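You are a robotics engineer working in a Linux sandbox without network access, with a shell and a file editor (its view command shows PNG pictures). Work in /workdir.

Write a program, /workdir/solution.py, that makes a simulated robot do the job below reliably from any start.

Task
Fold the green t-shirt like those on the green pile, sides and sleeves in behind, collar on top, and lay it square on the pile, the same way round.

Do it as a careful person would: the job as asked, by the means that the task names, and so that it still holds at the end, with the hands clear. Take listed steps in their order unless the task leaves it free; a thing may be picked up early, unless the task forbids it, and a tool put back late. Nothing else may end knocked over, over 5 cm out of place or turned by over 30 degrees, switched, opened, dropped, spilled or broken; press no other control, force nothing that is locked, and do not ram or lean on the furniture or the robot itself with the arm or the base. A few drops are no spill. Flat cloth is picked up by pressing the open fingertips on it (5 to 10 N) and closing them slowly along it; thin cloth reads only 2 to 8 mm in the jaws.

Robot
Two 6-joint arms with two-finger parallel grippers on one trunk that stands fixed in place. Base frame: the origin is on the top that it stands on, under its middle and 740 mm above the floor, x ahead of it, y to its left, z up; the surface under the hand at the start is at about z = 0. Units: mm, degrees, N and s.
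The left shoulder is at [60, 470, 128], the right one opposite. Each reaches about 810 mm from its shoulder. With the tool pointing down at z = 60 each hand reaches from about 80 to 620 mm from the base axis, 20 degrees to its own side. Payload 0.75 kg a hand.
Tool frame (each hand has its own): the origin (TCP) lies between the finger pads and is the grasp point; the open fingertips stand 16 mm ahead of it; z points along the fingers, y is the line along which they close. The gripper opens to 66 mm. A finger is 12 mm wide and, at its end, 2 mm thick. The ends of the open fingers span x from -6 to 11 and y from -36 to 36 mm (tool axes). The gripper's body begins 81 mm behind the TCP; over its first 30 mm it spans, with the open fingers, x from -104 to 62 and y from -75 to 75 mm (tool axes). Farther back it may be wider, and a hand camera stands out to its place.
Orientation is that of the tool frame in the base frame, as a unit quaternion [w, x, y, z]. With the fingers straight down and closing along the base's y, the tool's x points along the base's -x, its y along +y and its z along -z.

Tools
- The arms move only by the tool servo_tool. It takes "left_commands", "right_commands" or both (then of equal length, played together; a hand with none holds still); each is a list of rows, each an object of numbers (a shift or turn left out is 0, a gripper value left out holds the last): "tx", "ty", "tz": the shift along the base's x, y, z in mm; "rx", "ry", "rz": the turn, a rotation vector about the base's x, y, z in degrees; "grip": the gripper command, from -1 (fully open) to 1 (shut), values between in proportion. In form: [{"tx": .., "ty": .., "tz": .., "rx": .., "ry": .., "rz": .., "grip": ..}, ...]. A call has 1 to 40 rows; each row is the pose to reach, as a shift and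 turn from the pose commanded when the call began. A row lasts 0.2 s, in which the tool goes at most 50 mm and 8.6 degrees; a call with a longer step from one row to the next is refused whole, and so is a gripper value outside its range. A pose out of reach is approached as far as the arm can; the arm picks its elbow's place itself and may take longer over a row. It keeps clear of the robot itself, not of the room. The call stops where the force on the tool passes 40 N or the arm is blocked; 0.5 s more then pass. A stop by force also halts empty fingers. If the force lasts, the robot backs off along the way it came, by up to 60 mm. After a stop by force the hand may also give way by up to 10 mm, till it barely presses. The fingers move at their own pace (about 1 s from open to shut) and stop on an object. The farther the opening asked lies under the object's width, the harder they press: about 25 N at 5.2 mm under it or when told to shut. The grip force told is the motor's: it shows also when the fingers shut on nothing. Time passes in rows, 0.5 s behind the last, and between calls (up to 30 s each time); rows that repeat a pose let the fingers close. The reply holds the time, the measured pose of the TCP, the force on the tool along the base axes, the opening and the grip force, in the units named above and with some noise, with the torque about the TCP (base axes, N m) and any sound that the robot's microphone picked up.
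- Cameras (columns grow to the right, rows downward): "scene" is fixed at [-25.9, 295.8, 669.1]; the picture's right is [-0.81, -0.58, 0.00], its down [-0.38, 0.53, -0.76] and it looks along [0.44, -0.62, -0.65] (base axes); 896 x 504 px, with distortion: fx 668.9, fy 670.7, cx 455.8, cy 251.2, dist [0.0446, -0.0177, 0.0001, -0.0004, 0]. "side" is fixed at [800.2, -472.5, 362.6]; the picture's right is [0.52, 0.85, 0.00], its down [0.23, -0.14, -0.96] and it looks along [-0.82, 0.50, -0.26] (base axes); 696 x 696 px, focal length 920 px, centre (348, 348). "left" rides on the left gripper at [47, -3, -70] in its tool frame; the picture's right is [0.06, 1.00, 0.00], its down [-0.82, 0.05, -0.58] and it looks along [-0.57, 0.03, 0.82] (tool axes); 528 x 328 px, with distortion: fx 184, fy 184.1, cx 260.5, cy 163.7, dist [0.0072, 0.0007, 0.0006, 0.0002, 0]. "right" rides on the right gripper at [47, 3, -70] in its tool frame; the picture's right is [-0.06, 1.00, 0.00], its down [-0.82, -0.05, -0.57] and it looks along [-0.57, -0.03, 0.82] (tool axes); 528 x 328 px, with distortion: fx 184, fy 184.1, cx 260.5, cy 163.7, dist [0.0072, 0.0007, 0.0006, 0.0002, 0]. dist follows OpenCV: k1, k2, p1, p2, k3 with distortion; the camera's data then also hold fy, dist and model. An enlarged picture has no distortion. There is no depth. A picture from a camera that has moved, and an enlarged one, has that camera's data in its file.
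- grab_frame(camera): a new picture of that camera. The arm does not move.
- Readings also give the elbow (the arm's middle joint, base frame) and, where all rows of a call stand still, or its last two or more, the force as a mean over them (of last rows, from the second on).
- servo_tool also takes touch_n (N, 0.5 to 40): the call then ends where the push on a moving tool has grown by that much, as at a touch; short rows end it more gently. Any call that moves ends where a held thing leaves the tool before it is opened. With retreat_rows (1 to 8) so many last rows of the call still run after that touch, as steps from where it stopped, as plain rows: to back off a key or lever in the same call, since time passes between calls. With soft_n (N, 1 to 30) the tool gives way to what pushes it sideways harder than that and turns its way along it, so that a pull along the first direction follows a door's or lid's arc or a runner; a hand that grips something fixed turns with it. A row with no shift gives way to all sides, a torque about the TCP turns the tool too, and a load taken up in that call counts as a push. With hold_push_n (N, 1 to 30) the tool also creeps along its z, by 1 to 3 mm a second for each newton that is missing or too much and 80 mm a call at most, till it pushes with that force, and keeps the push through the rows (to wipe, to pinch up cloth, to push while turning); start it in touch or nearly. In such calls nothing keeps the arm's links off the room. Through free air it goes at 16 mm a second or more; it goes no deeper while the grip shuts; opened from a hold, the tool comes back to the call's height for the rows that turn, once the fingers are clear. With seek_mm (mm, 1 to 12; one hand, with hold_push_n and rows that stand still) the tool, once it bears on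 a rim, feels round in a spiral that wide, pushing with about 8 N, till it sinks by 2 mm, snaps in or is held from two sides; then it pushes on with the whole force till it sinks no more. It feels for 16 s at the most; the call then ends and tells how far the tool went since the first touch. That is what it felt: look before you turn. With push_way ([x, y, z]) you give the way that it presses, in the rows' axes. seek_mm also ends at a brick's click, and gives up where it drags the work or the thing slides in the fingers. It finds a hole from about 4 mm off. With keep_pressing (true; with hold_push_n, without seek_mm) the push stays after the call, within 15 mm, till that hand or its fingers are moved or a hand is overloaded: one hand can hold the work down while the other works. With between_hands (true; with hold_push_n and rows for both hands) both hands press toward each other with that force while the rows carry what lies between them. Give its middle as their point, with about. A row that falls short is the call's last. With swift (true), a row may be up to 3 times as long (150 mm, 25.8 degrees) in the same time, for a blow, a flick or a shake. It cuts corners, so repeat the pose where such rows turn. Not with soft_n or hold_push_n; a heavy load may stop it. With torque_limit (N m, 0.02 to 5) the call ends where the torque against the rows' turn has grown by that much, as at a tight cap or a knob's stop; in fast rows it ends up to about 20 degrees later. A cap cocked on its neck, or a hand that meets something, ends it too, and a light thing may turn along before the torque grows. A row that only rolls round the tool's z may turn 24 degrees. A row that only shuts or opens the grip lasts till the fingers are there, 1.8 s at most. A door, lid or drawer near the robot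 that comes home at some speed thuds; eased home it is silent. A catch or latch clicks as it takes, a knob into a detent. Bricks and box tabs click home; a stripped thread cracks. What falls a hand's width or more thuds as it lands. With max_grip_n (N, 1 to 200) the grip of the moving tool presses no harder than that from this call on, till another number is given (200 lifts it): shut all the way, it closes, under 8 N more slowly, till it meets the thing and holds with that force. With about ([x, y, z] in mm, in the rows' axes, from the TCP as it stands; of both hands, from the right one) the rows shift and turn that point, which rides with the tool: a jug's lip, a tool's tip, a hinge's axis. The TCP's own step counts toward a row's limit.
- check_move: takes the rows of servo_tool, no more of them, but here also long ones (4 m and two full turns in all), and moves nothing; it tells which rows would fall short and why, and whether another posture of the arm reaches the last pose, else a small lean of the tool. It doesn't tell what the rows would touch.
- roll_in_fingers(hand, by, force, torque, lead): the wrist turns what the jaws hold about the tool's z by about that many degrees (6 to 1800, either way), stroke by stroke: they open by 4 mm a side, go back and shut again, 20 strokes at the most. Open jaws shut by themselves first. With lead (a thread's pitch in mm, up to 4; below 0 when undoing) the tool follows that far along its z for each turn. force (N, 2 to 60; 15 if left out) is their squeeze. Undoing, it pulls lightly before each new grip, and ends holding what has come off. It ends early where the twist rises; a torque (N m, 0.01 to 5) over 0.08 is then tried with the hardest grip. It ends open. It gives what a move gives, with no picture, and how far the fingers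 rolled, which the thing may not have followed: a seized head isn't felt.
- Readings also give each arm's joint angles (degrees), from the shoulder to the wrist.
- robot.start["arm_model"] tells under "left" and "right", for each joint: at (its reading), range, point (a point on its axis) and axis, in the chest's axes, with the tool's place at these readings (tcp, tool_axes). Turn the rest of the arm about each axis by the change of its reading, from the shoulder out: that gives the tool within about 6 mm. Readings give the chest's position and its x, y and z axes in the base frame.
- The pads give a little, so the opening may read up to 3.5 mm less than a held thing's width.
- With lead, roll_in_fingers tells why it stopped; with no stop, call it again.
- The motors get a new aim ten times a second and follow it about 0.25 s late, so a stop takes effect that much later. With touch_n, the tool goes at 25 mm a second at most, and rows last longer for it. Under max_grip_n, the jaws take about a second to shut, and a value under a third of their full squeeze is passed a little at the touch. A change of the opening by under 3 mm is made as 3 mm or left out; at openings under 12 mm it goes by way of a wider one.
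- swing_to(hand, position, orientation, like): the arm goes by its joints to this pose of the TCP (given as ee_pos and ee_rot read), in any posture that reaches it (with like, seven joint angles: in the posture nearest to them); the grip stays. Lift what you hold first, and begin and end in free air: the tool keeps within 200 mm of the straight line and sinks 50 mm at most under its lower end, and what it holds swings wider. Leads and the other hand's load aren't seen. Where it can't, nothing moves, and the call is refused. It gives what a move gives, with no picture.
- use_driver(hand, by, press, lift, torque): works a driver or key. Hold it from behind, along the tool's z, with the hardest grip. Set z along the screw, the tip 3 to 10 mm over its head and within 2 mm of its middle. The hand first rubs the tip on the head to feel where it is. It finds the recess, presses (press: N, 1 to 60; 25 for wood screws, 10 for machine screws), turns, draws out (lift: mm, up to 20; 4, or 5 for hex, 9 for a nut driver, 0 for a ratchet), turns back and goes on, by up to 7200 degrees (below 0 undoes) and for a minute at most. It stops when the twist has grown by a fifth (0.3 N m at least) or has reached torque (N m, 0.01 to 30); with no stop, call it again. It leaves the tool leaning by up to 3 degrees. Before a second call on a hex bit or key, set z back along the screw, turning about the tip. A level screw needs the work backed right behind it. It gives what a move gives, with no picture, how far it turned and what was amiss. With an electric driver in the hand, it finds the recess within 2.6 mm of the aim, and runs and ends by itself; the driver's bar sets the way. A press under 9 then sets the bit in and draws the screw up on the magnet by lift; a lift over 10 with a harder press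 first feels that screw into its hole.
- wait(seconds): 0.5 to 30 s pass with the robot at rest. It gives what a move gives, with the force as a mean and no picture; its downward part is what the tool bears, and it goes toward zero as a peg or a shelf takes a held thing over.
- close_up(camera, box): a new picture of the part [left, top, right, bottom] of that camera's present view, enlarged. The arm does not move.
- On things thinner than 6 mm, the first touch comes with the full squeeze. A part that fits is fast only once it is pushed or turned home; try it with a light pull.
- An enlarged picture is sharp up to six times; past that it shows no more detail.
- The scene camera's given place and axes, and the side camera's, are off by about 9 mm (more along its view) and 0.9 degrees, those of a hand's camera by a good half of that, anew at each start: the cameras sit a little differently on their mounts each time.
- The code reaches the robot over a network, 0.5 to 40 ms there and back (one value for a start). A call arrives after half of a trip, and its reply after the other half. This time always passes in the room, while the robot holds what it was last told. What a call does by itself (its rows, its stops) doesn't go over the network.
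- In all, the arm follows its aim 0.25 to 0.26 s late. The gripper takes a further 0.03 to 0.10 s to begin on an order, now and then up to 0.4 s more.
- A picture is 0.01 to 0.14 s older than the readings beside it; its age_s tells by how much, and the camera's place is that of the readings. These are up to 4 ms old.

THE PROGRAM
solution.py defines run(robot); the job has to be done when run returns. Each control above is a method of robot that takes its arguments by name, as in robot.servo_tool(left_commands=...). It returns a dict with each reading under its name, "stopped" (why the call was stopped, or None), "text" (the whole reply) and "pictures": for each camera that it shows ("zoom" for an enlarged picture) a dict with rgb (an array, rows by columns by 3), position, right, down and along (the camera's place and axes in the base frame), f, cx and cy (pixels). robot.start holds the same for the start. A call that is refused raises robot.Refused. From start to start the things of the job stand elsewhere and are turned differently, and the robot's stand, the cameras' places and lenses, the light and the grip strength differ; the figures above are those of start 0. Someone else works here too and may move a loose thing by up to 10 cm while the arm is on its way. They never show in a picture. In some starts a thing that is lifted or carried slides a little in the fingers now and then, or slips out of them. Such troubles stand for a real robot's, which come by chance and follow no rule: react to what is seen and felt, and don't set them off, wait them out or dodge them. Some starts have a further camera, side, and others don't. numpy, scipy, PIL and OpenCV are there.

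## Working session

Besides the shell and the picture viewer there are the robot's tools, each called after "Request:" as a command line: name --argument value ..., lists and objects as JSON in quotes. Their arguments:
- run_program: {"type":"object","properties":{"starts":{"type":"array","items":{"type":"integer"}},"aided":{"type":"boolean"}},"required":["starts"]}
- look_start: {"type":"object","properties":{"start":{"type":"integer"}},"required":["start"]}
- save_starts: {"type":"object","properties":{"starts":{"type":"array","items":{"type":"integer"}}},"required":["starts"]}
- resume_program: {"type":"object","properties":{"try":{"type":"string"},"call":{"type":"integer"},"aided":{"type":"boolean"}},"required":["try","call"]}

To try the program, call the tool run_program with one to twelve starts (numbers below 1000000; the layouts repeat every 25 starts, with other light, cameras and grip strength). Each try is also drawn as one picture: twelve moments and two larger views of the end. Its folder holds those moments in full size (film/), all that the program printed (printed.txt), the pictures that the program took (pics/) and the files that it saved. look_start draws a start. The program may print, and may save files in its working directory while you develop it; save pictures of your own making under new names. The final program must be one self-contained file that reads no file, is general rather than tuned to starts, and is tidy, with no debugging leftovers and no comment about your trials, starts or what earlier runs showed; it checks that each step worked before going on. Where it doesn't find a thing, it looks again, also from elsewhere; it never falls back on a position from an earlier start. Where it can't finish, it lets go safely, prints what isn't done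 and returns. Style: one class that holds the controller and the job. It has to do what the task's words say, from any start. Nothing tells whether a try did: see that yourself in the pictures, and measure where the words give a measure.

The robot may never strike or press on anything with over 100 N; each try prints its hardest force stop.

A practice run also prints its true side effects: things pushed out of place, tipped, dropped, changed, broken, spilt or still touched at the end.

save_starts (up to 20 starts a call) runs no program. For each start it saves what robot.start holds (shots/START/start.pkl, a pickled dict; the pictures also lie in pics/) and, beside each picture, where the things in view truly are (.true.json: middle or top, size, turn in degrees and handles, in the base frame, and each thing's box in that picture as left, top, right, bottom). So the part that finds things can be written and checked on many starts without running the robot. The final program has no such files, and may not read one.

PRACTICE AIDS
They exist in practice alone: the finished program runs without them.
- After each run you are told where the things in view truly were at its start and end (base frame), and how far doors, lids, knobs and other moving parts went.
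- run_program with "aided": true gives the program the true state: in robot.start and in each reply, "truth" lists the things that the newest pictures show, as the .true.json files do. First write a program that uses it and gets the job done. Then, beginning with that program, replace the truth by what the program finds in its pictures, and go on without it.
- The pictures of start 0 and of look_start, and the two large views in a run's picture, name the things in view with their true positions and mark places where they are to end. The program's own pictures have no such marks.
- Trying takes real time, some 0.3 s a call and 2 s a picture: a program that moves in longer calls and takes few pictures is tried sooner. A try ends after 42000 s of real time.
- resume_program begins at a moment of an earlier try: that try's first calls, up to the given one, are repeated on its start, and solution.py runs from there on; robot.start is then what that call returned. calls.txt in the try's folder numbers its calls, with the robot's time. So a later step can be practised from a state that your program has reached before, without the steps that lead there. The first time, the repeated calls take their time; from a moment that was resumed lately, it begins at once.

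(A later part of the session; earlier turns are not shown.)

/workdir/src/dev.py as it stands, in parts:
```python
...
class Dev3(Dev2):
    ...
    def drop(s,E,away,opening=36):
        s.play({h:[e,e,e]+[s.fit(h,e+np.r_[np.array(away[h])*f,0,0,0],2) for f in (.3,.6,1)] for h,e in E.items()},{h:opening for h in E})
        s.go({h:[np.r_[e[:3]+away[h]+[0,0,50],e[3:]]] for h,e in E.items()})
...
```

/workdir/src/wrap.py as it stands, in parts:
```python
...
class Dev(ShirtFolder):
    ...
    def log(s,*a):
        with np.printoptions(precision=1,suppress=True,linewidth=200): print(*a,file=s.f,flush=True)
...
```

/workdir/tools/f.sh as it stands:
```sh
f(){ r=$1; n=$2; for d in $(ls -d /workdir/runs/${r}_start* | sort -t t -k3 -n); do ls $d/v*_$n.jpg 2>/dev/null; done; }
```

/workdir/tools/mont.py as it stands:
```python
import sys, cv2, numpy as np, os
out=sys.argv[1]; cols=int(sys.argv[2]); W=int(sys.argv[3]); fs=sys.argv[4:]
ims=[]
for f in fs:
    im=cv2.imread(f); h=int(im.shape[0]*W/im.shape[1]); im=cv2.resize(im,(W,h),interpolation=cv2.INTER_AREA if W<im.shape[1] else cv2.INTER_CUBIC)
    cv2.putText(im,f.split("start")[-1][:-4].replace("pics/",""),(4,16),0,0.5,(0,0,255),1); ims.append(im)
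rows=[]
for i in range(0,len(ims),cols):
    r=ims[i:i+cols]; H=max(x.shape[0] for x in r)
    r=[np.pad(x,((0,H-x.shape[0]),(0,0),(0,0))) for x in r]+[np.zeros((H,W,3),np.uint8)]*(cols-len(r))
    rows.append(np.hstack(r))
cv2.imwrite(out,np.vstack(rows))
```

View /tmp/a.png

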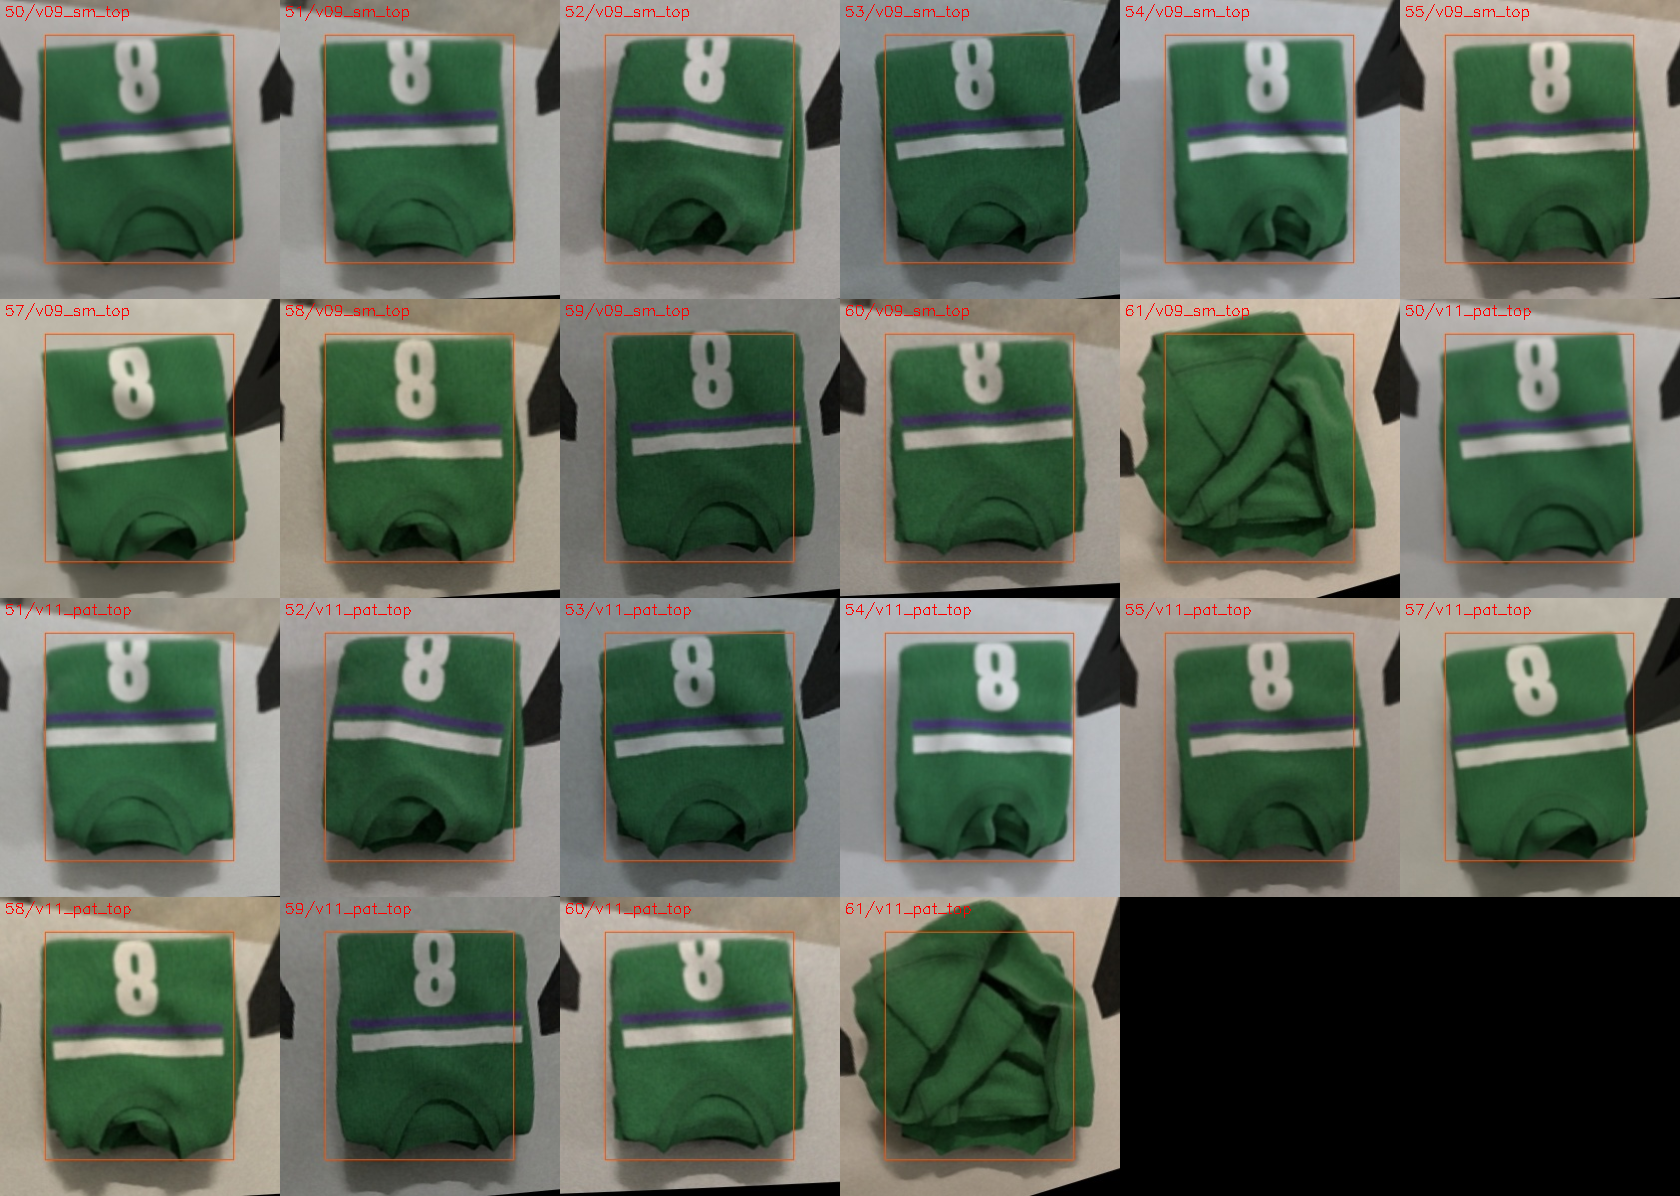

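```bash
cd /workdir; grep -A60 "BOX S " runs/017_start56/log.txt | cut -c1-250 | grep -v TRUTH | head -50; echo; grep -A30 "BOX S2" runs/017_start61/log.txt | cut -c1-200 | grep -v TRUTH| head -34
```

```text
BOX S [ 259.7 -131.1] 2.0 L 220.0 W 189.9 fill 0.934 collar 10.2 top 39.0
t=143.4 n=7 r want [ 300. -420.  280.   20.    0.    0.] err [-0.5  3.   6.1  0.1 -0.9  1.5] F [2.0, 1.2, 1.8] w 66.0 0.1 j [  2 104  -2] 
t=145.3 n=7 l want [277.4 291.1 264.   26.   -9.   -4.4] err [-1.2  3.3 -1.2 -0.2  0.2  1.3] F [-1.9, 1.8, -2.3] w 66.0 0.1 j [  7 104  62] 
BOX pile [320.9 312.3] 26.5 L 223.9 W 180.9 fill 0.736 collar -4.9 top 39.0
  PILE pile [([317.0, 309.0], 25.0), ([315.0, 319.0], 23.0)]
t=149.7 n=14 l want [260.4 433.6  70.  -63.5   6.7 -13.4] err [-0.8  1.7  6.1 -0.2 -1.4 -0.7] F [0.4, -1.1, 2.0] w 66.0 0.0 j [ 17  61 -76] 
t=150.8 n=3 l want [260.4 433.6   8.  -63.5   6.7 -13.4] err [-0.1 -1.1  1.1  0.3  0.4 -0.1] F [-0.1, -0.1, 1.7] w 66.0 0.1 j [ 22  41 -83] 
t=152.3 n=5 l want [260.4 433.6   8.  -63.5   6.7 -13.4] err [ 0.2 -1.  -1.6  0.3  0.4 -0. ] F [1.2, 0.9, 2.1] w 66.0 0.0 j [ 22  40 -83] 
t=153.5 n=2 l want [276.5 401.4   6.4 -63.5   6.7 -13.4] err [-14.2  20.3  -3.2   2.5  -1.    0.8] F [-4.1, -1.1, 8.9] w 65.0 0.1 j [ 20  39 -75] stopped in row 2 (left hand): the force on the tool passed its limit at 49 N (the readings
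   TEXT stopped in row 2 (left hand): the force on the tool passed its limit at 49 N (the readings are from after the stop); the commanded pose is now the measured one
t=154.4 n=7 l want [355.4 289.9 150.  -85.    1.3 -14.9] err [ -92.8  131.8 -146.4   24.4    3.     3.1] F [-5.4, -0.4, 8.4] w 64.5 0.1 j [ 18  40 -72] stopped in row 2 (left hand): the force on the tool passed its limit at 49 N (the readings
   TEXT stopped in row 2 (left hand): the force on the tool passed its limit at 49 N (the readings are from after the stop); the commanded pose is now the measured one
t=156.7 n=9 l want [320.2 140.8 264.    5.  -10.   -0.9] err [ 5.3  2.2 -9.5 -0.1 -0.   1.9] F [-3.9, 5.1, -3.5] w 66.0 0.1 j [  7 113  56] 
t=158.4 n=1 l want [320.2 140.8 264.    5.  -10.   -0.9] err [ 2.9 -2.2 -5.9 -0.2 -0.8  0.7] F [3.7, -2.5, 0.7] w 66.0 0.0 j [  8 113  56] 
t=160.2 n=1 l want [320.2 140.8 264.    5.  -10.   -0.9] err [-0.4 -0.5  2.8  0.2  0.3 -0.5] F [5.5, -5.4, 4.0] w 66.0 0.1 j [  8 112  56] 
t=162.4 n=3 l want [311.5 240.4 264.    5.  -10.   -0.9] err [-5.4 -1.9  3.9  0.4  0.3 -0.4] F [4.7, -3.7, 2.9] w 66.0 0.1 j [  7 108  47] 
t=164.8 n=4 l want [284.3 282.2 264.   28.5  -8.8  -4.8] err [ 2.7  0.9  5.1 -0.8  0.1  0.5] F [3.3, -1.8, 2.3] w 66.0 0.1 j [  8 105  64] 
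BOX pile [325.3 305.7] 27.5 L 223.9 W 190.7 fill 0.737 collar -3.5 top 39.0
  PILE pile [([324.0, 299.0], 28.0), ([315.0, 319.0], 23.0)]
t=169.2 n=14 l want [262.7 425.9  70.  -62.5   6.9 -13.3] err [-3.2  1.8  4.7 -0.1 -1.2 -0.6] F [0.9, -0.6, 1.5] w 66.0 0.1 j [ 16  59 -73] 
t=170.3 n=3 l want [262.7 425.9   8.  -62.5   6.9 -13.3] err [ 0.7  3.5 -1.   0.5  0.2 -0.1] F [1.0, -0.3, 1.9] w 66.0 0.0 j [ 22  40 -81] 
t=171.8 n=5 l want [262.7 425.9   8.  -62.5   6.9 -13.3] err [ 0.7  3.4 -4.1  0.7  0.2 -0.1] F [-0.1, 0.5, 2.2] w 66.0 0.1 j [ 22  39 -81] 
t=172.8 n=2 l want [279.3 394.    3.9 -62.5   6.9 -13.3] err [-15.8  33.   -1.3  -0.3  -0.4   1. ] F [-1.1, 0.2, 4.7] w 66.0 0.0 j [ 20  39 -79] stopped in row 2 (left hand): the force on the tool passed its limit at 48 N (the readings
   TEXT stopped in row 2 (left hand): the force on the tool passed its limit at 48 N (the readings are from after the stop); the commanded pose is now the measured one
t=174.9 n=8 l want [359.4 289.9 150.  -85.    1.3 -14.9] err [ -1.4   1.2 -12.    0.1  -1.3   0.1] F [0.7, -0.1, -2.3] w 66.0 0.0 j [ 14  69 -66] 
t=177.8 n=12 l want [324.3 140.8 264.    5.  -10.   -0.9] err [ 4.6  1.2  5.  -0.7  0.2  2.8] F [-4.6, 5.6, -4.5] w 66.0 0.0 j [  7 118  56] 
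t=179.8 n=2 l want [317.3 186.  264.   12.   -9.8  -2.1] err [-0.1 -5.4 -1.3 -0.2 -0.1  0.5] F [3.8, -3.9, 3.8] w 66.0 0.1 j [  8 109  59] 
BOX pile [364. 197.] 12.0 L 224.0 W 187.0 fill 0.75 collar -4.0 top 39.0
  PILE pile [([360.0, 190.0], 11.0), ([355.0, 203.0], 8.0)]
t=184.1 n=14 l want [335.9 329.5  70.  -78.    3.1 -14.7] err [-0.3  5.2  9.3  0.1 -1.5 -0.6] F [-0.5, 0.0, 1.5] w 66.0 0.0 j [ 17  57 -70] 
t=185.3 n=3 l want [335.9 329.5   8.  -78.    3.1 -14.7] err [-0.2  1.9  2.4  0.2 -0.2  0.1] F [0.7, -0.3, 1.3] w 66.0 0.0 j [ 20  41 -74] 
t=186.8 n=5 l want [335.9 329.5   8.  -78.    3.1 -14.7] err [-1.1  1.6 -2.2 -0.1 -0.2 -0.2] F [0.0, -0.2, 1.8] w 66.0 0.0 j [ 21  40 -75] 
t=188.0 n=2 l want [343.4 294.3   5.8 -78.    3.1 -14.7] err [-5.8 29.2 -2.4  3.2 -0.9  1.2] F [-2.2, 0.5, 4.1] w 65.0 0.1 j [ 18  41 -68] stopped in row 2 (left hand): the force on the tool passed its limit at 43 N (the readings
   TEXT stopped in row 2 (left hand): the force on the tool passed its limit at 43 N (the readings are from after the stop); the commanded pose is now the measured one
t=189.5 n=5 l want [359.1 289.9 150.  -85.    1.3 -14.9] err [-1.   1.8 -9.8 -0.3 -0.8  0.1] F [-0.5, 1.2, -2.4] w 63.0 0.1 j [ 14  69 -67] 
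t=192.4 n=12 l want [324.  140.8 264.    5.  -10.   -0.9] err [ 7.1  0.3  6.  -0.5 -0.1  2.8] F [-4.3, 6.4, -4.0] w 66.0 0.0 j [  7 119  56] 
t=194.4 n=2 l want [317.7 183.4 264.   10.5  -9.8  -1.8] err [ 1.7 -5.  -2.2 -0.1 -0.1  0.5] F [4.0, -4.3, 2.8] w 66.0 0.1 j [  8 109  58] 
BOX pile [364.9 192.2] 11.5 L 222.8 W 188.8 fill 0.741 collar -4.4 top 39.0
  PILE pile [([361.0, 186.0], 12.0), ([356.0, 199.0], 9.0)]
t=196.4 n=2 l want [319.1 178.5 320.9  10.4  -6.1  -5.8] err [ 0.5  0.1 -4.7 -0.  -0.2  0.4] F [-0.7, 0.9, -2.8] w 66.0 0.2 j [  9 115  59] 
t=196.4 n=2 r want [ 299.9 -417.9  346.1   20.3   -0.7    1.6] err [-0.6  1.  -2.9 -0.2  0.   0. ] F [-1.8, 0.0, -2.7] w 66.0 0.1 j [  2 115  -1] 
t=198.1 n=6 l want [300. 400. 280. -20.   0.   0.] err [-2.2 -2.7 13.1  0.5 -0.8 -2. ] F [2.5, -0.5, 2.5] w 66.0 0.0 j [  2 106  -3] 
t=198.1 n=6 r want [ 300. -420.  280.   20.    0.    0.] err [ 2.1 -0.9  4.6 -0.  -0.4  0.1] F [3.1, -0.2, 3.3] w 66.0 0.0 j [  1 104  -2] 

BOX S2 [ 258. -131.] 0.0 L 232.0 W 191.0 fill 0.925 collar 10.4 top 41.0
t=162.0 n=8 l want [318.  -30.8  33.    0.   -0.   -5.6] err [-0.9  0.1  1.8  0.2 -0.1 -0.5] F [-0.1, -0.4, 1.7] w 61.9 0.1 j [ 4 73 63] 
t=162.0 n=8 r want [ 318.  -231.2   33.     0.    -0.     5.6] err [-0.6  1.1  6.5  0.  -0.1  0.6] F [0.1, 0.3, 1.7] w 61.9 0.0 j [ 8 51 34] 
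t=163.1 n=3 l want [318.  -30.8   7.    0.   -0.   -5.6] err [-0.1  0.3  0.5  0.2 -0.1 -0.2] F [-0.3, -1.2, 3.0] w 61.9 0.0 j [ 4 70 62] 
t=163.1 n=3 r want [ 318.  -231.2    7.     0.    -0.     5.6] err [ 0.2  0.2 -0.8 -0.2  0.1  0.4] F [-1.4, 0.7, 2.9] w 61.9 0.0 j [ 8 45 34] 
t=171.5 n=15 l want [318.  -58.9   8.7   0.   -0.  -24.8] err [ 1.3 -2.5 -6.7  0.2  0.6 -0.7] F [0.8, 0.8, 8.3] w 6.3 14.7 j [19 44 51] 
t=171.5 n=15 r want [ 318.  -203.1    8.7    0.    -0.    24.8] err [ 2.4  0.8 -3.7 -0.1  0.5  0.5] F [-0.5, -1.4, 9.0] w 4.1 12.9 j [40 34  2] 
t=172.8 n=3 l want [313.  -53.6  45.  -20.   -0.  -30. ] err [ -5.1  -0.6 -14.4   0.1  -0.7   1.4] F [3.1, -6.0, -1.2] w 4.7 33.0 j [23 42 28] 
t=172.8 n=3 r want [ 313.  -208.4   45.    20.     0.    30. ] err [-2.3 -0.1 -0.7 -0.3 -0.8 -0.2] F [3.6, 2.7, -1.5] w 4.0 11.5 j [ 42  40 -20] 
t=177.8 n=22 l want [437.  239.5 242.  -82.   10.  -71.3] err [-3.8 -3.6 -3.2  0.1 -1.8  0.2] F [-3.0, -0.4, -0.6] w 4.1 32.7 j [  78   72 -106] 
t=177.8 n=22 r want [458.5  86.2 242.   98.  -10.   71.3] err [ 2.8 -0.9 -7.7 -0.6 -0.6 -0.9] F [-7.1, -5.7, -1.2] w 4.0 11.9 j [ 69  61 -78] 
t=181.9 n=15 l want [ 257.8  214.3   57.  -154.     4.6  -32.7] err [ 0.2 -1.4  6.7 -0.2 -0.8  0.2] F [1.3, -1.1, 3.0] w 4.1 33.0 j [  44   34 -147] 
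t=181.9 n=15 r want [279.3  61.1  57.  170.   -4.6  32.7] err [ 2.5 -0.8 -5.3 -0.5 -0.7 -1.1] F [2.9, 6.4, 1.8] w 3.8 32.6 j [  30   44 -128] 
t=184.2 n=7 l want [ 249.4  273.7  127.  -154.     4.6  -32.7] err [-5.4 -0.3 -1.  -0.7 -2.1  1.1] F [-0.1, 0.1, -2.1] w 35.5 0.0 j [  34   55 -144] 
t=184.2 n=7 r want [287.7   1.6 127.  170.   -4.6  32.7] err [ -3.3  -2.4 -14.9   0.1  -1.7  -2.7] F [0.2, -0.2, -2.5] w 36.4 0.3 j [  30   52 -130] 
t=186.7 n=10 l want [247.7 235.7 151.  -82.    4.9 -34.7] err [2.5 3.  0.3 0.1 0.3 1.7] F [-2.5, 1.9, -2.1] w 24.5 0.1 j [ 32  52 -61] 
t=186.7 n=10 r want [275.5  37.7 151.   98.   -4.9  34.7] err [ 5.7 -2.4 10.2 -0.1  2.2 -1.6] F [-3.5, -5.6, -1.3] w 24.3 0.1 j [ 25  54 -50] 
t=187.6 n=2 l want [254.4 188.2  93.  -82.    4.9 -34.7] err [ 1.4 -2.1  5.9  0.1  0.8 -0. ] F [0.6, -1.9, 2.4] w 24.5 0.0 j [ 39  35 -65] 
t=187.6 n=2 r want [268.8  85.2  93.   98.   -4.9  34.7] err [-2.1 -2.5 -1.  -0.6  0.3 -1. ] F [-2.1, -4.6, -0.4] w 24.3 0.1 j [ 28  46 -50] 
t=189.6 n=4 l want [254.4 188.2  58.  -82.    4.9 -34.7] err [-1.6 -1.5 -0.2 -0.4 -0.2 -0.3] F [0.7, 0.2, 2.5] w 23.6 0.1 j [ 50  29 -78] 
t=189.6 n=4 r want [268.8  85.2  58.   98.   -4.9  34.7] err [-1.4  6.2  5.6  0.5 -0.2  1. ] F [-0.9, 1.0, 2.6] w 24.3 0.0 j [ 32  41 -56] 
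t=190.9 n=4 l want [250.9 213.   58.  -82.    4.9 -34.7] err [ 0.4 -1.1 -2.3  0.2 -0.4  0.1] F [2.6, -2.3, 0.0] w 23.6 0.7 j [ 51  31 -82] 
t=190.9 n=4 r want [272.3  60.5  58.   98.   -4.9  34.7] err [-2.7  1.7 -7.8  0.2 -0.3 -0.3] F [1.0, 5.2, 0.1] w 24.1 0.1 j [ 35  39 -60] 
t=192.1 n=3 l want [248.8 227.8 141.  -82.    4.9 -34.7] err [-3.4  2.1 -6.5  0.2 -0.7  0.5] F [-0.2, -0.1, -2.5] w 23.6 0.1 j [ 35  48 -64] 
t=192.1 n=3 r want [274.4  45.6 141.   98.   -4.9  34.7] err [  2.2  -3.8 -10.1  -0.2  -0.7  -1.3] F [1.1, 2.0, -2.3] w 24.3 0.0 j [ 29  51 -53] 
t=193.7 n=5 r want [ 300. -150.  200.   90.    0.   10.] err [ 3.7  5.1 13.5  0.6  0.8  1.6] F [3.4, 3.3, 1.0] w 24.3 0.0 j [  9  79 -44] 
t=196.8 n=13 l want [275.5 138.7 290.    8.   -9.9  -1.4] err [ 6.5 -0.2  1.8 -0.3  0.4  2. ] F [-4.2, 4.5, -4.0] w 66.1 0.0 j [  9 116  65] 
t=198.7 n=2 l want [287.4 138.6 290.   21.   -9.3  -3.6] err [ 0.1 -5.3 -3.6 -0.7 -0.3  1.2] F [4.4, -4.8, 3.9] w 66.1 0.0 j [ 11 112  77] 
BOX sm [330.7 157. ] 19.5 L 252.1 W 201.8 fill 0.889 collar -4.7 top 41.0
```

```bash
cd /workdir; cat > tools/push.py <<'E'
import sys,glob,re,numpy as np
for d in sorted(glob.glob(f'/workdir/runs/{sys.argv[1]}_start*'),key=lambda s:int(s.split('start')[-1])):
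    L=open(d+'/log.txt').read().split('\n'); o=[]
    for l in L:
        m=re.search(r'n=(\d+) l want \[([^\]]*)\] err \[([^\]]*)\] F \[([^\]]*)\] w ([\d.]+)',l)
        if not m: continue
        w=np.array(m.group(2).split(),float); e=np.array(m.group(3).split(),float); F=np.array(m.group(4).split(','),float)
        if w[2]<16 and -130<w[3]<-55 and float(m.group(5))>55: o.append(f'z{w[2]+e[2]:.0f}/y{e[1]:.0f}/F{F[2]:.0f}')
        elif o and o[-1]!='|' and w[2]>100: o.append('|')
    print(d.split('start')[-1],' '.join(o))
E
python tools/push.py 017; python tools/push.py 016; python tools/mont.py /tmp/a.png 3 560 runs/017_start61/v*open_zoom* runs/017_start61/film/* 2>/dev/null; ls runs/017_start61 runs/017_start61/film
```

```text
50 z8/y-1/F1 z3/y-1/F1 z2/y21/F15 z3/y-11/F2 z2/y-3/F1 z2/y10/F8 | z12/y-1/F1 z1/y-0/F0 z0/y-7/F2 z-0/y-7/F4 z-0/y-1/F4 z0/y1/F2 |
51 z9/y0/F2 z4/y0/F3 z3/y23/F17 z5/y-18/F1 z4/y3/F5 z4/y0/F2 | z6/y2/F0 z4/y1/F7 z4/y-6/F1 z1/y-8/F3 z2/y1/F3 z1/y1/F2 |
52 z7/y-0/F2 z3/y-1/F2 z2/y14/F23 z3/y-9/F2 z5/y0/F-1 z3/y1/F5 | z12/y-0/F1 z4/y0/F3 z-4/y-4/F2 z-4/y0/F2 z-3/y-2/F2 z-2/y-1/F2 |
53 z8/y-0/F2 z4/y-1/F2 z2/y25/F24 z6/y-19/F1 z4/y3/F5 z4/y-1/F2 | z4/y3/F-0 z2/y-0/F9 z0/y-3/F1 z1/y-8/F4 z0/y1/F3 z0/y0/F2 |
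54 z7/y-0/F2 z3/y0/F6 z3/y10/F3 z3/y-6/F1 z4/y4/F5 z5/y-1/F2 | z6/y1/F0 z2/y0/F8 z0/y-10/F4 z1/y-1/F3 z1/y1/F-0 z0/y-3/F2 |
55 z7/y-1/F2 z2/y-1/F3 z2/y14/F10 z3/y-10/F2 z5/y2/F4 z4/y1/F3 | z11/y-1/F1 z3/y-1/F10 z1/y-1/F-0 z1/y-10/F3 z1/y3/F0 z0/y-1/F0 |
56 z9/y-1/F2 z6/y-1/F2 z3/y20/F9 | z7/y4/F2 z4/y3/F2 z3/y33/F5 | z10/y2/F1 z6/y2/F2 z3/y29/F4 |
57 z9/y-1/F2 z4/y-0/F2 z4/y15/F7 z5/y-9/F3 z4/y-0/F2 z5/y2/F4 | z10/y1/F2 z3/y1/F10 z2/y-3/F2 z2/y-5/F2 z2/y-1/F3 z2/y-0/F0 |
58 z4/y1/F2 z3/y1/F8 z2/y11/F2 z4/y-7/F5 z4/y1/F6 z4/y1/F4 | z8/y2/F-1 z3/y-1/F7 z2/y-3/F0 z0/y-9/F4 z1/y3/F2 z0/y1/F1 |
59 z8/y-1/F3 z4/y-1/F3 z3/y12/F1 z3/y-7/F3 z4/y-0/F1 z4/y3/F1 | z7/y1/F1 z-0/y2/F4 z-0/y-8/F7 z0/y-0/F4 z0/y0/F2 z1/y-2/F3 |
60 z8/y-1/F2 z3/y-1/F2 z0/y9/F3 z1/y-4/F3 z1/y2/F7 z1/y0/F3 | z6/y-0/F0 z1/y-3/F10 z-1/y-2/F-0 z-3/y-11/F5 z-2/y-0/F3 z-2/y3/F3 |
61 z9/y-1/F2 z5/y-1/F2 z2/y3/F1 z2/y5/F6 z3/y0/F8 z3/y0/F2 | z11/y-1/F1 z-0/y-1/F0 z-3/y-6/F4 z-2/y-1/F4 z-1/y-2/F1 z1/y-9/F2 | z34/y3/F2 |
37 z8/y-0/F2 z4/y4/F-0 z7/y2/F0 z8/y-0/F-0 z7/y1/F-0 | z10/y2/F0 z8/y-8/F-1 z-1/y2/F-1 z13/y-2/F1 z15/y-6/F5 |
38 z8/y1/F1 z5/y6/F2 z7/y-5/F-2 z8/y2/F1 z7/y4/F0 | z9/y0/F1 z3/y-6/F2 z5/y4/F-3 z14/y-2/F-1 z14/y-9/F7 |
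39 z7/y-1/F1 z6/y4/F1 z7/y1/F1 z7/y4/F4 z8/y0/F2 | z7/y2/F9 z8/y-8/F4 z7/y-2/F4 z6/y3/F-0 z8/y2/F-1 |
40 z5/y1/F2 z3/y5/F1 z9/y1/F-2 z7/y0/F-0 z10/y3/F1 | z15/y-1/F1 z-3/y-2/F-1 z13/y-4/F0 z17/y-4/F4 z21/y-19/F20 |
41 z7/y-0/F2 z5/y4/F3 z7/y0/F2 z7/y3/F3 z7/y0/F1 | z7/y0/F0 z6/y-5/F-0 z4/y-6/F2 z8/y7/F-1 z10/y-0/F-1 |
42 z6/y1/F2 z6/y2/F2 z7/y1/F2 z7/y2/F0 z7/y-0/F1 | z5/y3/F5 z6/y-4/F0 z3/y-7/F1 z9/y4/F-2 z10/y1/F-1 |
43 z8/y2/F3 z5/y13/F10 z6/y-3/F5 z6/y-5/F1 z8/y-0/F3 | z7/y-0/F2 z6/y-6/F1 z4/y-6/F2 z5/y8/F-2 z10/y1/F-1 |
44 z8/y-1/F2 z4/y9/F1 z7/y-4/F-1 z9/y-0/F-1 z9/y3/F0 | z8/y1/F2 z2/y-6/F2 z6/y3/F-2 z12/y0/F-2 z10/y-0/F-1 |
45 z9/y0/F3 z4/y6/F3 z7/y-1/F0 z7/y1/F1 z8/y0/F0 | z10/y2/F2 z0/y-5/F1 z5/y3/F-2 z11/y-2/F-1 z8/y0/F-1 |
46 z10/y0/F1 z7/y6/F5 z7/y-1/F5 z7/y2/F4 z6/y-0/F4 | z6/y2/F-1 z12/y-5/F-2 z12/y-2/F-0 z10/y1/F-1 z11/y1/F-2 |
47 z9/y0/F2 z5/y5/F4 z6/y1/F5 z6/y1/F4 z7/y2/F4 | z4/y4/F0 z3/y-9/F1 z6/y3/F-2 z12/y-1/F-2 z10/y-1/F-1 |
48 z8/y-0/F1 z3/y4/F-1 z8/y0/F-2 z9/y1/F-1 z8/y2/F0 | z11/y-2/F2 z0/y-5/F1 z7/y2/F-1 z14/y-1/F-1 z16/y-7/F7 |
runs/017_start61:
calls.txt
film
film.png
log.txt
pics
printed.txt
solution.py
v01_pile_top.jpg
v02_L_top.jpg
v03_R_top.jpg
v04_H_top.jpg
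v05_S_top.jpg
v06_pile_top.jpg
v07_pile_top.jpg
v08_S2_top.jpg
v09_sm_top.jpg
v10_sm_side.jpg
v11_pat_top.jpg
v12_pat_side.jpg
v13_end_top.jpg
v14_end_top.jpg
views.pkl

runs/017_start61/film:
00_0s.png
01_22s.png
02_45s.png
03_62s.png
04_82s.png
05_98s.png
06_112s.png
07_136s.png
08_162s.png
09_192s.png
10_227s.png
11_258s.png
```

```bash
cd /workdir; cat > tools/cl.py <<'E'
import sys,glob,re,numpy as np
for d in sorted(glob.glob(f'/workdir/runs/{sys.argv[1]}_start*'),key=lambda s:int(s.split('start')[-1])):
    T=open(d+'/log.txt').read(); L=T.split('\n'); o=[]; hold=None; on=False; drop=[]
    for l in L:
        if l.startswith('BOX S2'):
            m=re.search(r'\[([^\]]*)\] (\S+) L (\S+) W (\S+)',l); mid=np.array(m.group(1).split(),float); h=np.radians(float(m.group(2))); Ln=float(m.group(3)); on=True; o.append(f'[{Ln:.0f}x{m.group(4)}]')
        m=re.search(r'n=(\d+) (\w) want \[([^\]]*)\] err \[([^\]]*)\] F \[([^\]]*)\] w ([\d.]+) ([\d.]+)',l)
        if not m: continue
        w=np.array(m.group(3).split(),float); e=np.array(m.group(4).split(),float)
        if not on and m.group(1)=='3' and abs(w[5])>19 and float(m.group(6))<5 and len(drop)<2: drop.append((w[2],round(w[2]+e[2])))
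        if on and hold is None: hold=Ln/2-(w[:2]-mid)@[np.cos(h),np.sin(h)]
        if on and float(m.group(6))<12: o.append(f'{m.group(2)}{m.group(6)}/{float(m.group(7)):.0f}')
    tz=[l.split()[-1] for l in L if re.match(r'  TRUTH (L|R|H|S) ',l)]
    print(d.split('start')[-1],'drop',drop,'tops',*tz,'hold',None if hold is None else round(hold),*o)
E
python tools/cl.py 017; grep -h "TRUTH [HS] " runs/017_start*/log.txt | cut -c1-140; . tools/f.sh;  python tools/mont.py /tmp/b.png 6 290 $(f 017 L_top)
```

```text
50 drop [(np.float64(22.0), 20), (np.float64(30.0), 27)] tops 21.0 39.0 43.0 43.0 hold 48 [232x179.0] l7.0/20 r8.0/8 l6.4/18 r7.1/6 l6.0/18 r7.0/6 l6.0/17 r8.0/9
51 drop [(np.float64(32.0), 26), (np.float64(40.0), 40)] tops 20.0 24.0 42.0 37.0 hold 48 [224x176.4] l6.7/11 r7.7/9 l5.4/6 r7.0/7 l5.1/4 r7.0/7 l5.1/6 r7.7/9
52 drop [(np.float64(22.0), 17), (np.float64(30.0), 35)] tops 21.0 29.0 41.0 37.0 hold 56 [238x195.0] l4.6/19 r6.8/16 l4.6/18 r6.2/15 l4.3/18 r5.1/30 l3.8/29 r4.6/29
53 drop [(np.float64(22.0), 15), (np.float64(30.0), 30)] tops 24.0 24.0 39.0 38.0 hold 64 [230x187.0] l4.0/32 r6.8/16 l3.8/33 r6.5/15 l3.4/32 r6.1/15 l3.4/32 r6.8/16
54 drop [(np.float64(32.0), 28), (np.float64(40.0), 43)] tops 30.0 36.0 37.0 37.0 hold 64 [231x174.2] l6.9/14 r6.6/14 l6.0/10 r6.3/12 l4.8/33 r5.1/33 l4.8/33 r5.1/33
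55 drop [(np.float64(22.0), 20), (np.float64(30.0), 32)] tops 24.0 27.0 43.0 40.0 hold 64 [230x177.3] l6.4/20 r7.3/23 l5.0/33 r6.7/21 l4.8/33 r6.4/20 l4.5/32 r6.7/20
56 drop [(np.float64(32.0), 35), (np.float64(40.0), 36)] tops 21.0 21.0 37.0 35.0 hold None
57 drop [(np.float64(32.0), 28), (np.float64(40.0), 41)] tops 20.0 23.0 41.0 39.0 hold 64 [235x179.7] l7.2/13 r7.2/15 l6.8/12 r6.8/13 l6.5/11 r6.5/13 l6.8/12 r7.2/14
58 drop [(np.float64(22.0), 20), (np.float64(30.0), 30)] tops 24.0 24.0 34.0 35.0 hold 64 [236x193.0] l8.3/11 r8.5/10 l6.1/6 r7.0/8 l4.9/21 r7.0/8 l4.3/21 r7.6/8
59 drop [(np.float64(22.0), 16), (np.float64(30.0), 33)] tops 24.0 29.0 35.0 34.0 hold 64 [234x193.1] l7.0/22 r7.4/16 l6.1/19 r6.4/13 l5.1/33 r5.1/33 l5.1/33 r5.1/32
60 drop [(np.float64(22.0), 21), (np.float64(30.0), 31)] tops 21.0 23.0 40.0 38.0 hold 48 [221x186.8] l6.2/21 r5.0/32 l5.9/19 r4.8/31 l5.0/32 r4.5/31 l5.0/32 r4.8/32
61 drop [(np.float64(22.0), 17), (np.float64(30.0), 31)] tops 21.0 24.0 42.0 39.0 hold 56 [232x191.0] l6.3/15 r4.1/13 l4.7/33 r4.0/12 l4.1/33 r4.0/12 l4.1/33 r3.8/33
  TRUTH H [[96.0, -84.0, 8.0], [107.0, -170.0, 29.0], [140.0, -71.0, 9.0], [164.0, -129.0, 18.0]] [73.0, -102.0, 2.0] 43.0
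  TRUTH S [[349.0, -161.0, 7.0], [346.0, -83.0, 23.0], [304.0, -172.0, 9.0], [283.0, -113.0, 18.0]] [373.0, -146.0, 2.0] 43.0
  TRUTH H [[89.0, -81.0, 5.0], [92.0, -136.0, 14.0], [163.0, -31.0, 13.0], [167.0, -160.0, 11.0]] [85.0, -103.0, 2.0] 42.0
  TRUTH S [[355.0, -153.0, 5.0], [354.0, -97.0, 6.0], [280.0, -201.0, 12.0], [281.0, -71.0, 10.0]] [360.0, -131.0, 2.0] 37.0
  TRUTH H [[103.0, -49.0, 11.0], [111.0, -142.0, 28.0], [146.0, -46.0, 15.0], [153.0, -119.0, 18.0]] [73.0, -103.0, 2.0] 41.0
  TRUTH S [[331.0, -187.0, 10.0], [333.0, -94.0, 18.0], [288.0, -184.0, 16.0], [288.0, -111.0, 19.0]] [365.0, -135.0, 2.0] 37.0
  TRUTH H [[114.0, -47.0, 19.0], [101.0, -134.0, 16.0], [164.0, -48.0, 10.0], [172.0, -120.0, 15.0]] [83.0, -96.0, 2.0] 39.0
  TRUTH S [[335.0, -178.0, 16.0], [346.0, -93.0, 15.0], [284.0, -176.0, 11.0], [277.0, -103.0, 16.0]] [364.0, -129.0, 2.0] 38.0
  TRUTH H [[107.0, -106.0, 14.0], [113.0, -162.0, 30.0], [142.0, -63.0, 9.0], [175.0, -110.0, 10.0]] [76.0, -107.0, 2.0] 37.0
  TRUTH S [[336.0, -148.0, 8.0], [340.0, -97.0, 21.0], [294.0, -186.0, 10.0], [268.0, -135.0, 10.0]] [366.0, -153.0, 2.0] 37.0
  TRUTH H [[116.0, -82.0, 21.0], [123.0, -155.0, 26.0], [164.0, -48.0, 9.0], [179.0, -128.0, 16.0]] [86.0, -106.0, 2.0] 43.0
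  TRUTH S [[331.0, -152.0, 17.0], [337.0, -88.0, 20.0], [282.0, -183.0, 9.0], [270.0, -103.0, 16.0]] [361.0, -129.0, 2.0] 40.0
  TRUTH H [[98.0, -67.0, 9.0], [103.0, -158.0, 25.0], [162.0, -48.0, 9.0], [171.0, -155.0, 8.0]] [85.0, -98.0, 2.0] 37.0
  TRUTH S [[343.0, -161.0, 7.0], [338.0, -71.0, 24.0], [282.0, -182.0, 9.0], [272.0, -74.0, 8.0]] [357.0, -130.0, 2.0] 35.0
  TRUTH H [[118.0, -71.0, 9.0], [112.0, -147.0, 17.0], [162.0, -36.0, 10.0], [161.0, -158.0, 7.0]] [83.0, -102.0, 2.0] 41.0
  TRUTH S [[338.0, -160.0, 9.0], [347.0, -90.0, 11.0], [293.0, -194.0, 10.0], [299.0, -72.0, 7.0]] [373.0, -130.0, 2.0] 39.0
  TRUTH H [[125.0, -55.0, 19.0], [115.0, -138.0, 23.0], [156.0, -50.0, 14.0], [175.0, -121.0, 18.0]] [84.0, -99.0, 2.0] 34.0
  TRUTH S [[330.0, -177.0, 11.0], [340.0, -96.0, 15.0], [297.0, -180.0, 14.0], [282.0, -107.0, 18.0]] [370.0, -133.0, 2.0] 35.0
  TRUTH H [[108.0, -73.0, 10.0], [112.0, -155.0, 24.0], [148.0, -59.0, 11.0], [173.0, -123.0, 15.0]] [80.0, -106.0, 2.0] 35.0
  TRUTH S [[334.0, -170.0, 8.0], [341.0, -88.0, 21.0], [293.0, -177.0, 10.0], [276.0, -110.0, 15.0]] [366.0, -140.0, 2.0] 34.0
  TRUTH H [[94.0, -68.0, 7.0], [110.0, -160.0, 28.0], [172.0, -39.0, 15.0], [178.0, -163.0, 11.0]] [88.0, -102.0, 2.0] 40.0
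  TRUTH S [[353.0, -159.0, 5.0], [352.0, -75.0, 21.0], [275.0, -186.0, 15.0], [274.0, -61.0, 11.0]] [360.0, -126.0, 2.0] 38.0
  TRUTH H [[105.0, -72.0, 15.0], [109.0, -158.0, 29.0], [151.0, -54.0, 11.0], [175.0, -155.0, 14.0]] [79.0, -103.0, 2.0] 42.0
  TRUTH S [[340.0, -161.0, 9.0], [346.0, -81.0, 22.0], [292.0, -177.0, 10.0], [274.0, -75.0, 14.0]] [366.0, -132.0, 2.0] 39.0
```

View /tmp/b.png

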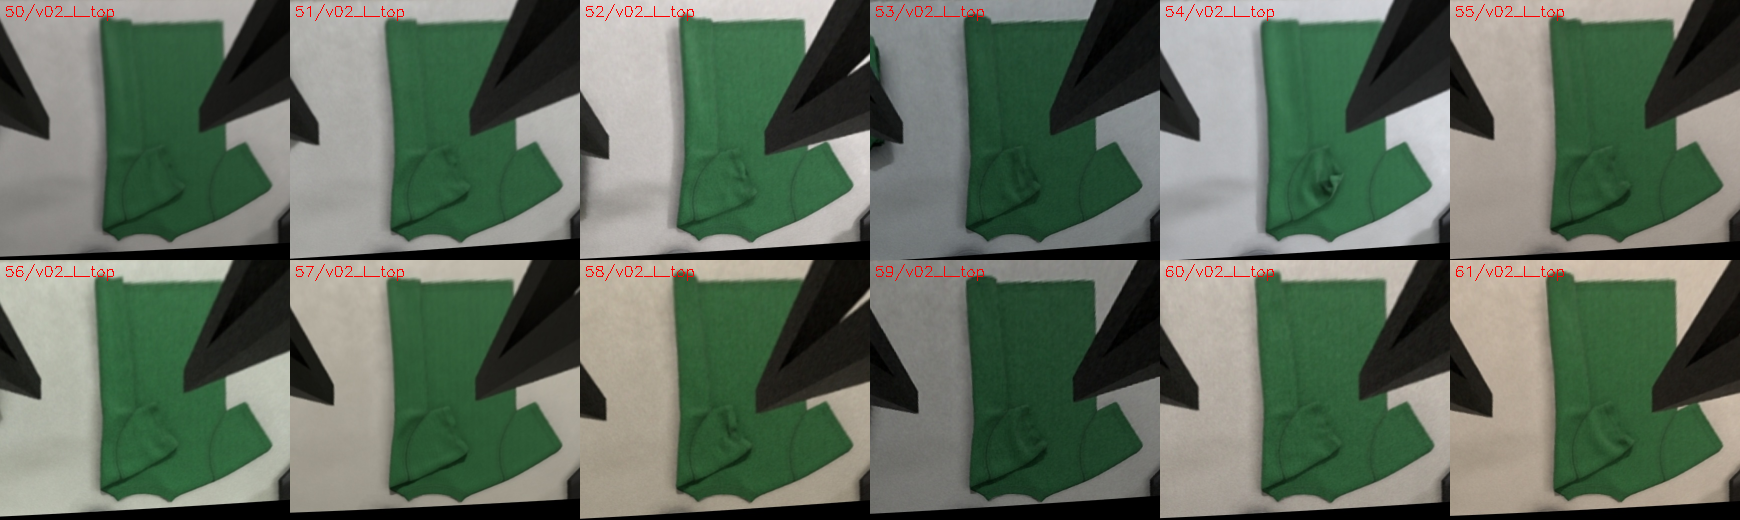

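```bash
cd /workdir; cat > tools/sidecrop.py <<'E'
import sys,cv2,numpy as np
out=sys.argv[1]; ims=[]
for f in sys.argv[2:]:
    im=cv2.imread(f); s=cv2.GaussianBlur(im.astype(np.float32),(0,0),1)
    g=np.uint8((s[...,1]-s[...,::2].max(2))/(s[...,1]+12)>0.2); g=cv2.morphologyEx(g,cv2.MORPH_CLOSE,np.ones((15,15)))
    n,l,st,c=cv2.connectedComponentsWithStats(g)
    if n<2: continue
    x,y,w,h,a=st[1+np.argmax(st[1:,4])]
    if x<2 or x+w>im.shape[1]-2 or y+h>im.shape[0]-2 or a<4000: continue
    cx,cy,r=x+w//2,y+h//2,int(w*.6); c=np.pad(im,((300,300),(300,300),(0,0)))[cy+300-r*2//3:cy+300+r*2//3,cx+300-r:cx+300+r]
    c=cv2.resize(c,(450,300),interpolation=cv2.INTER_CUBIC); c=np.uint8(255*(c/255.)**.7); cv2.putText(c,f.split('start')[-1][:-4],(4,16),0,.5,(0,0,255),1); ims.append(c)
ims+=[np.zeros_like(ims[0])]*(-len(ims)%4)
cv2.imwrite(out,np.vstack([np.hstack(ims[i:i+4]) for i in range(0,len(ims),4)]))
E
. tools/f.sh; python tools/sidecrop.py /tmp/c.png $(f 017 pat_side) $(f 016 sm_side)
```

```text
(no output)
```

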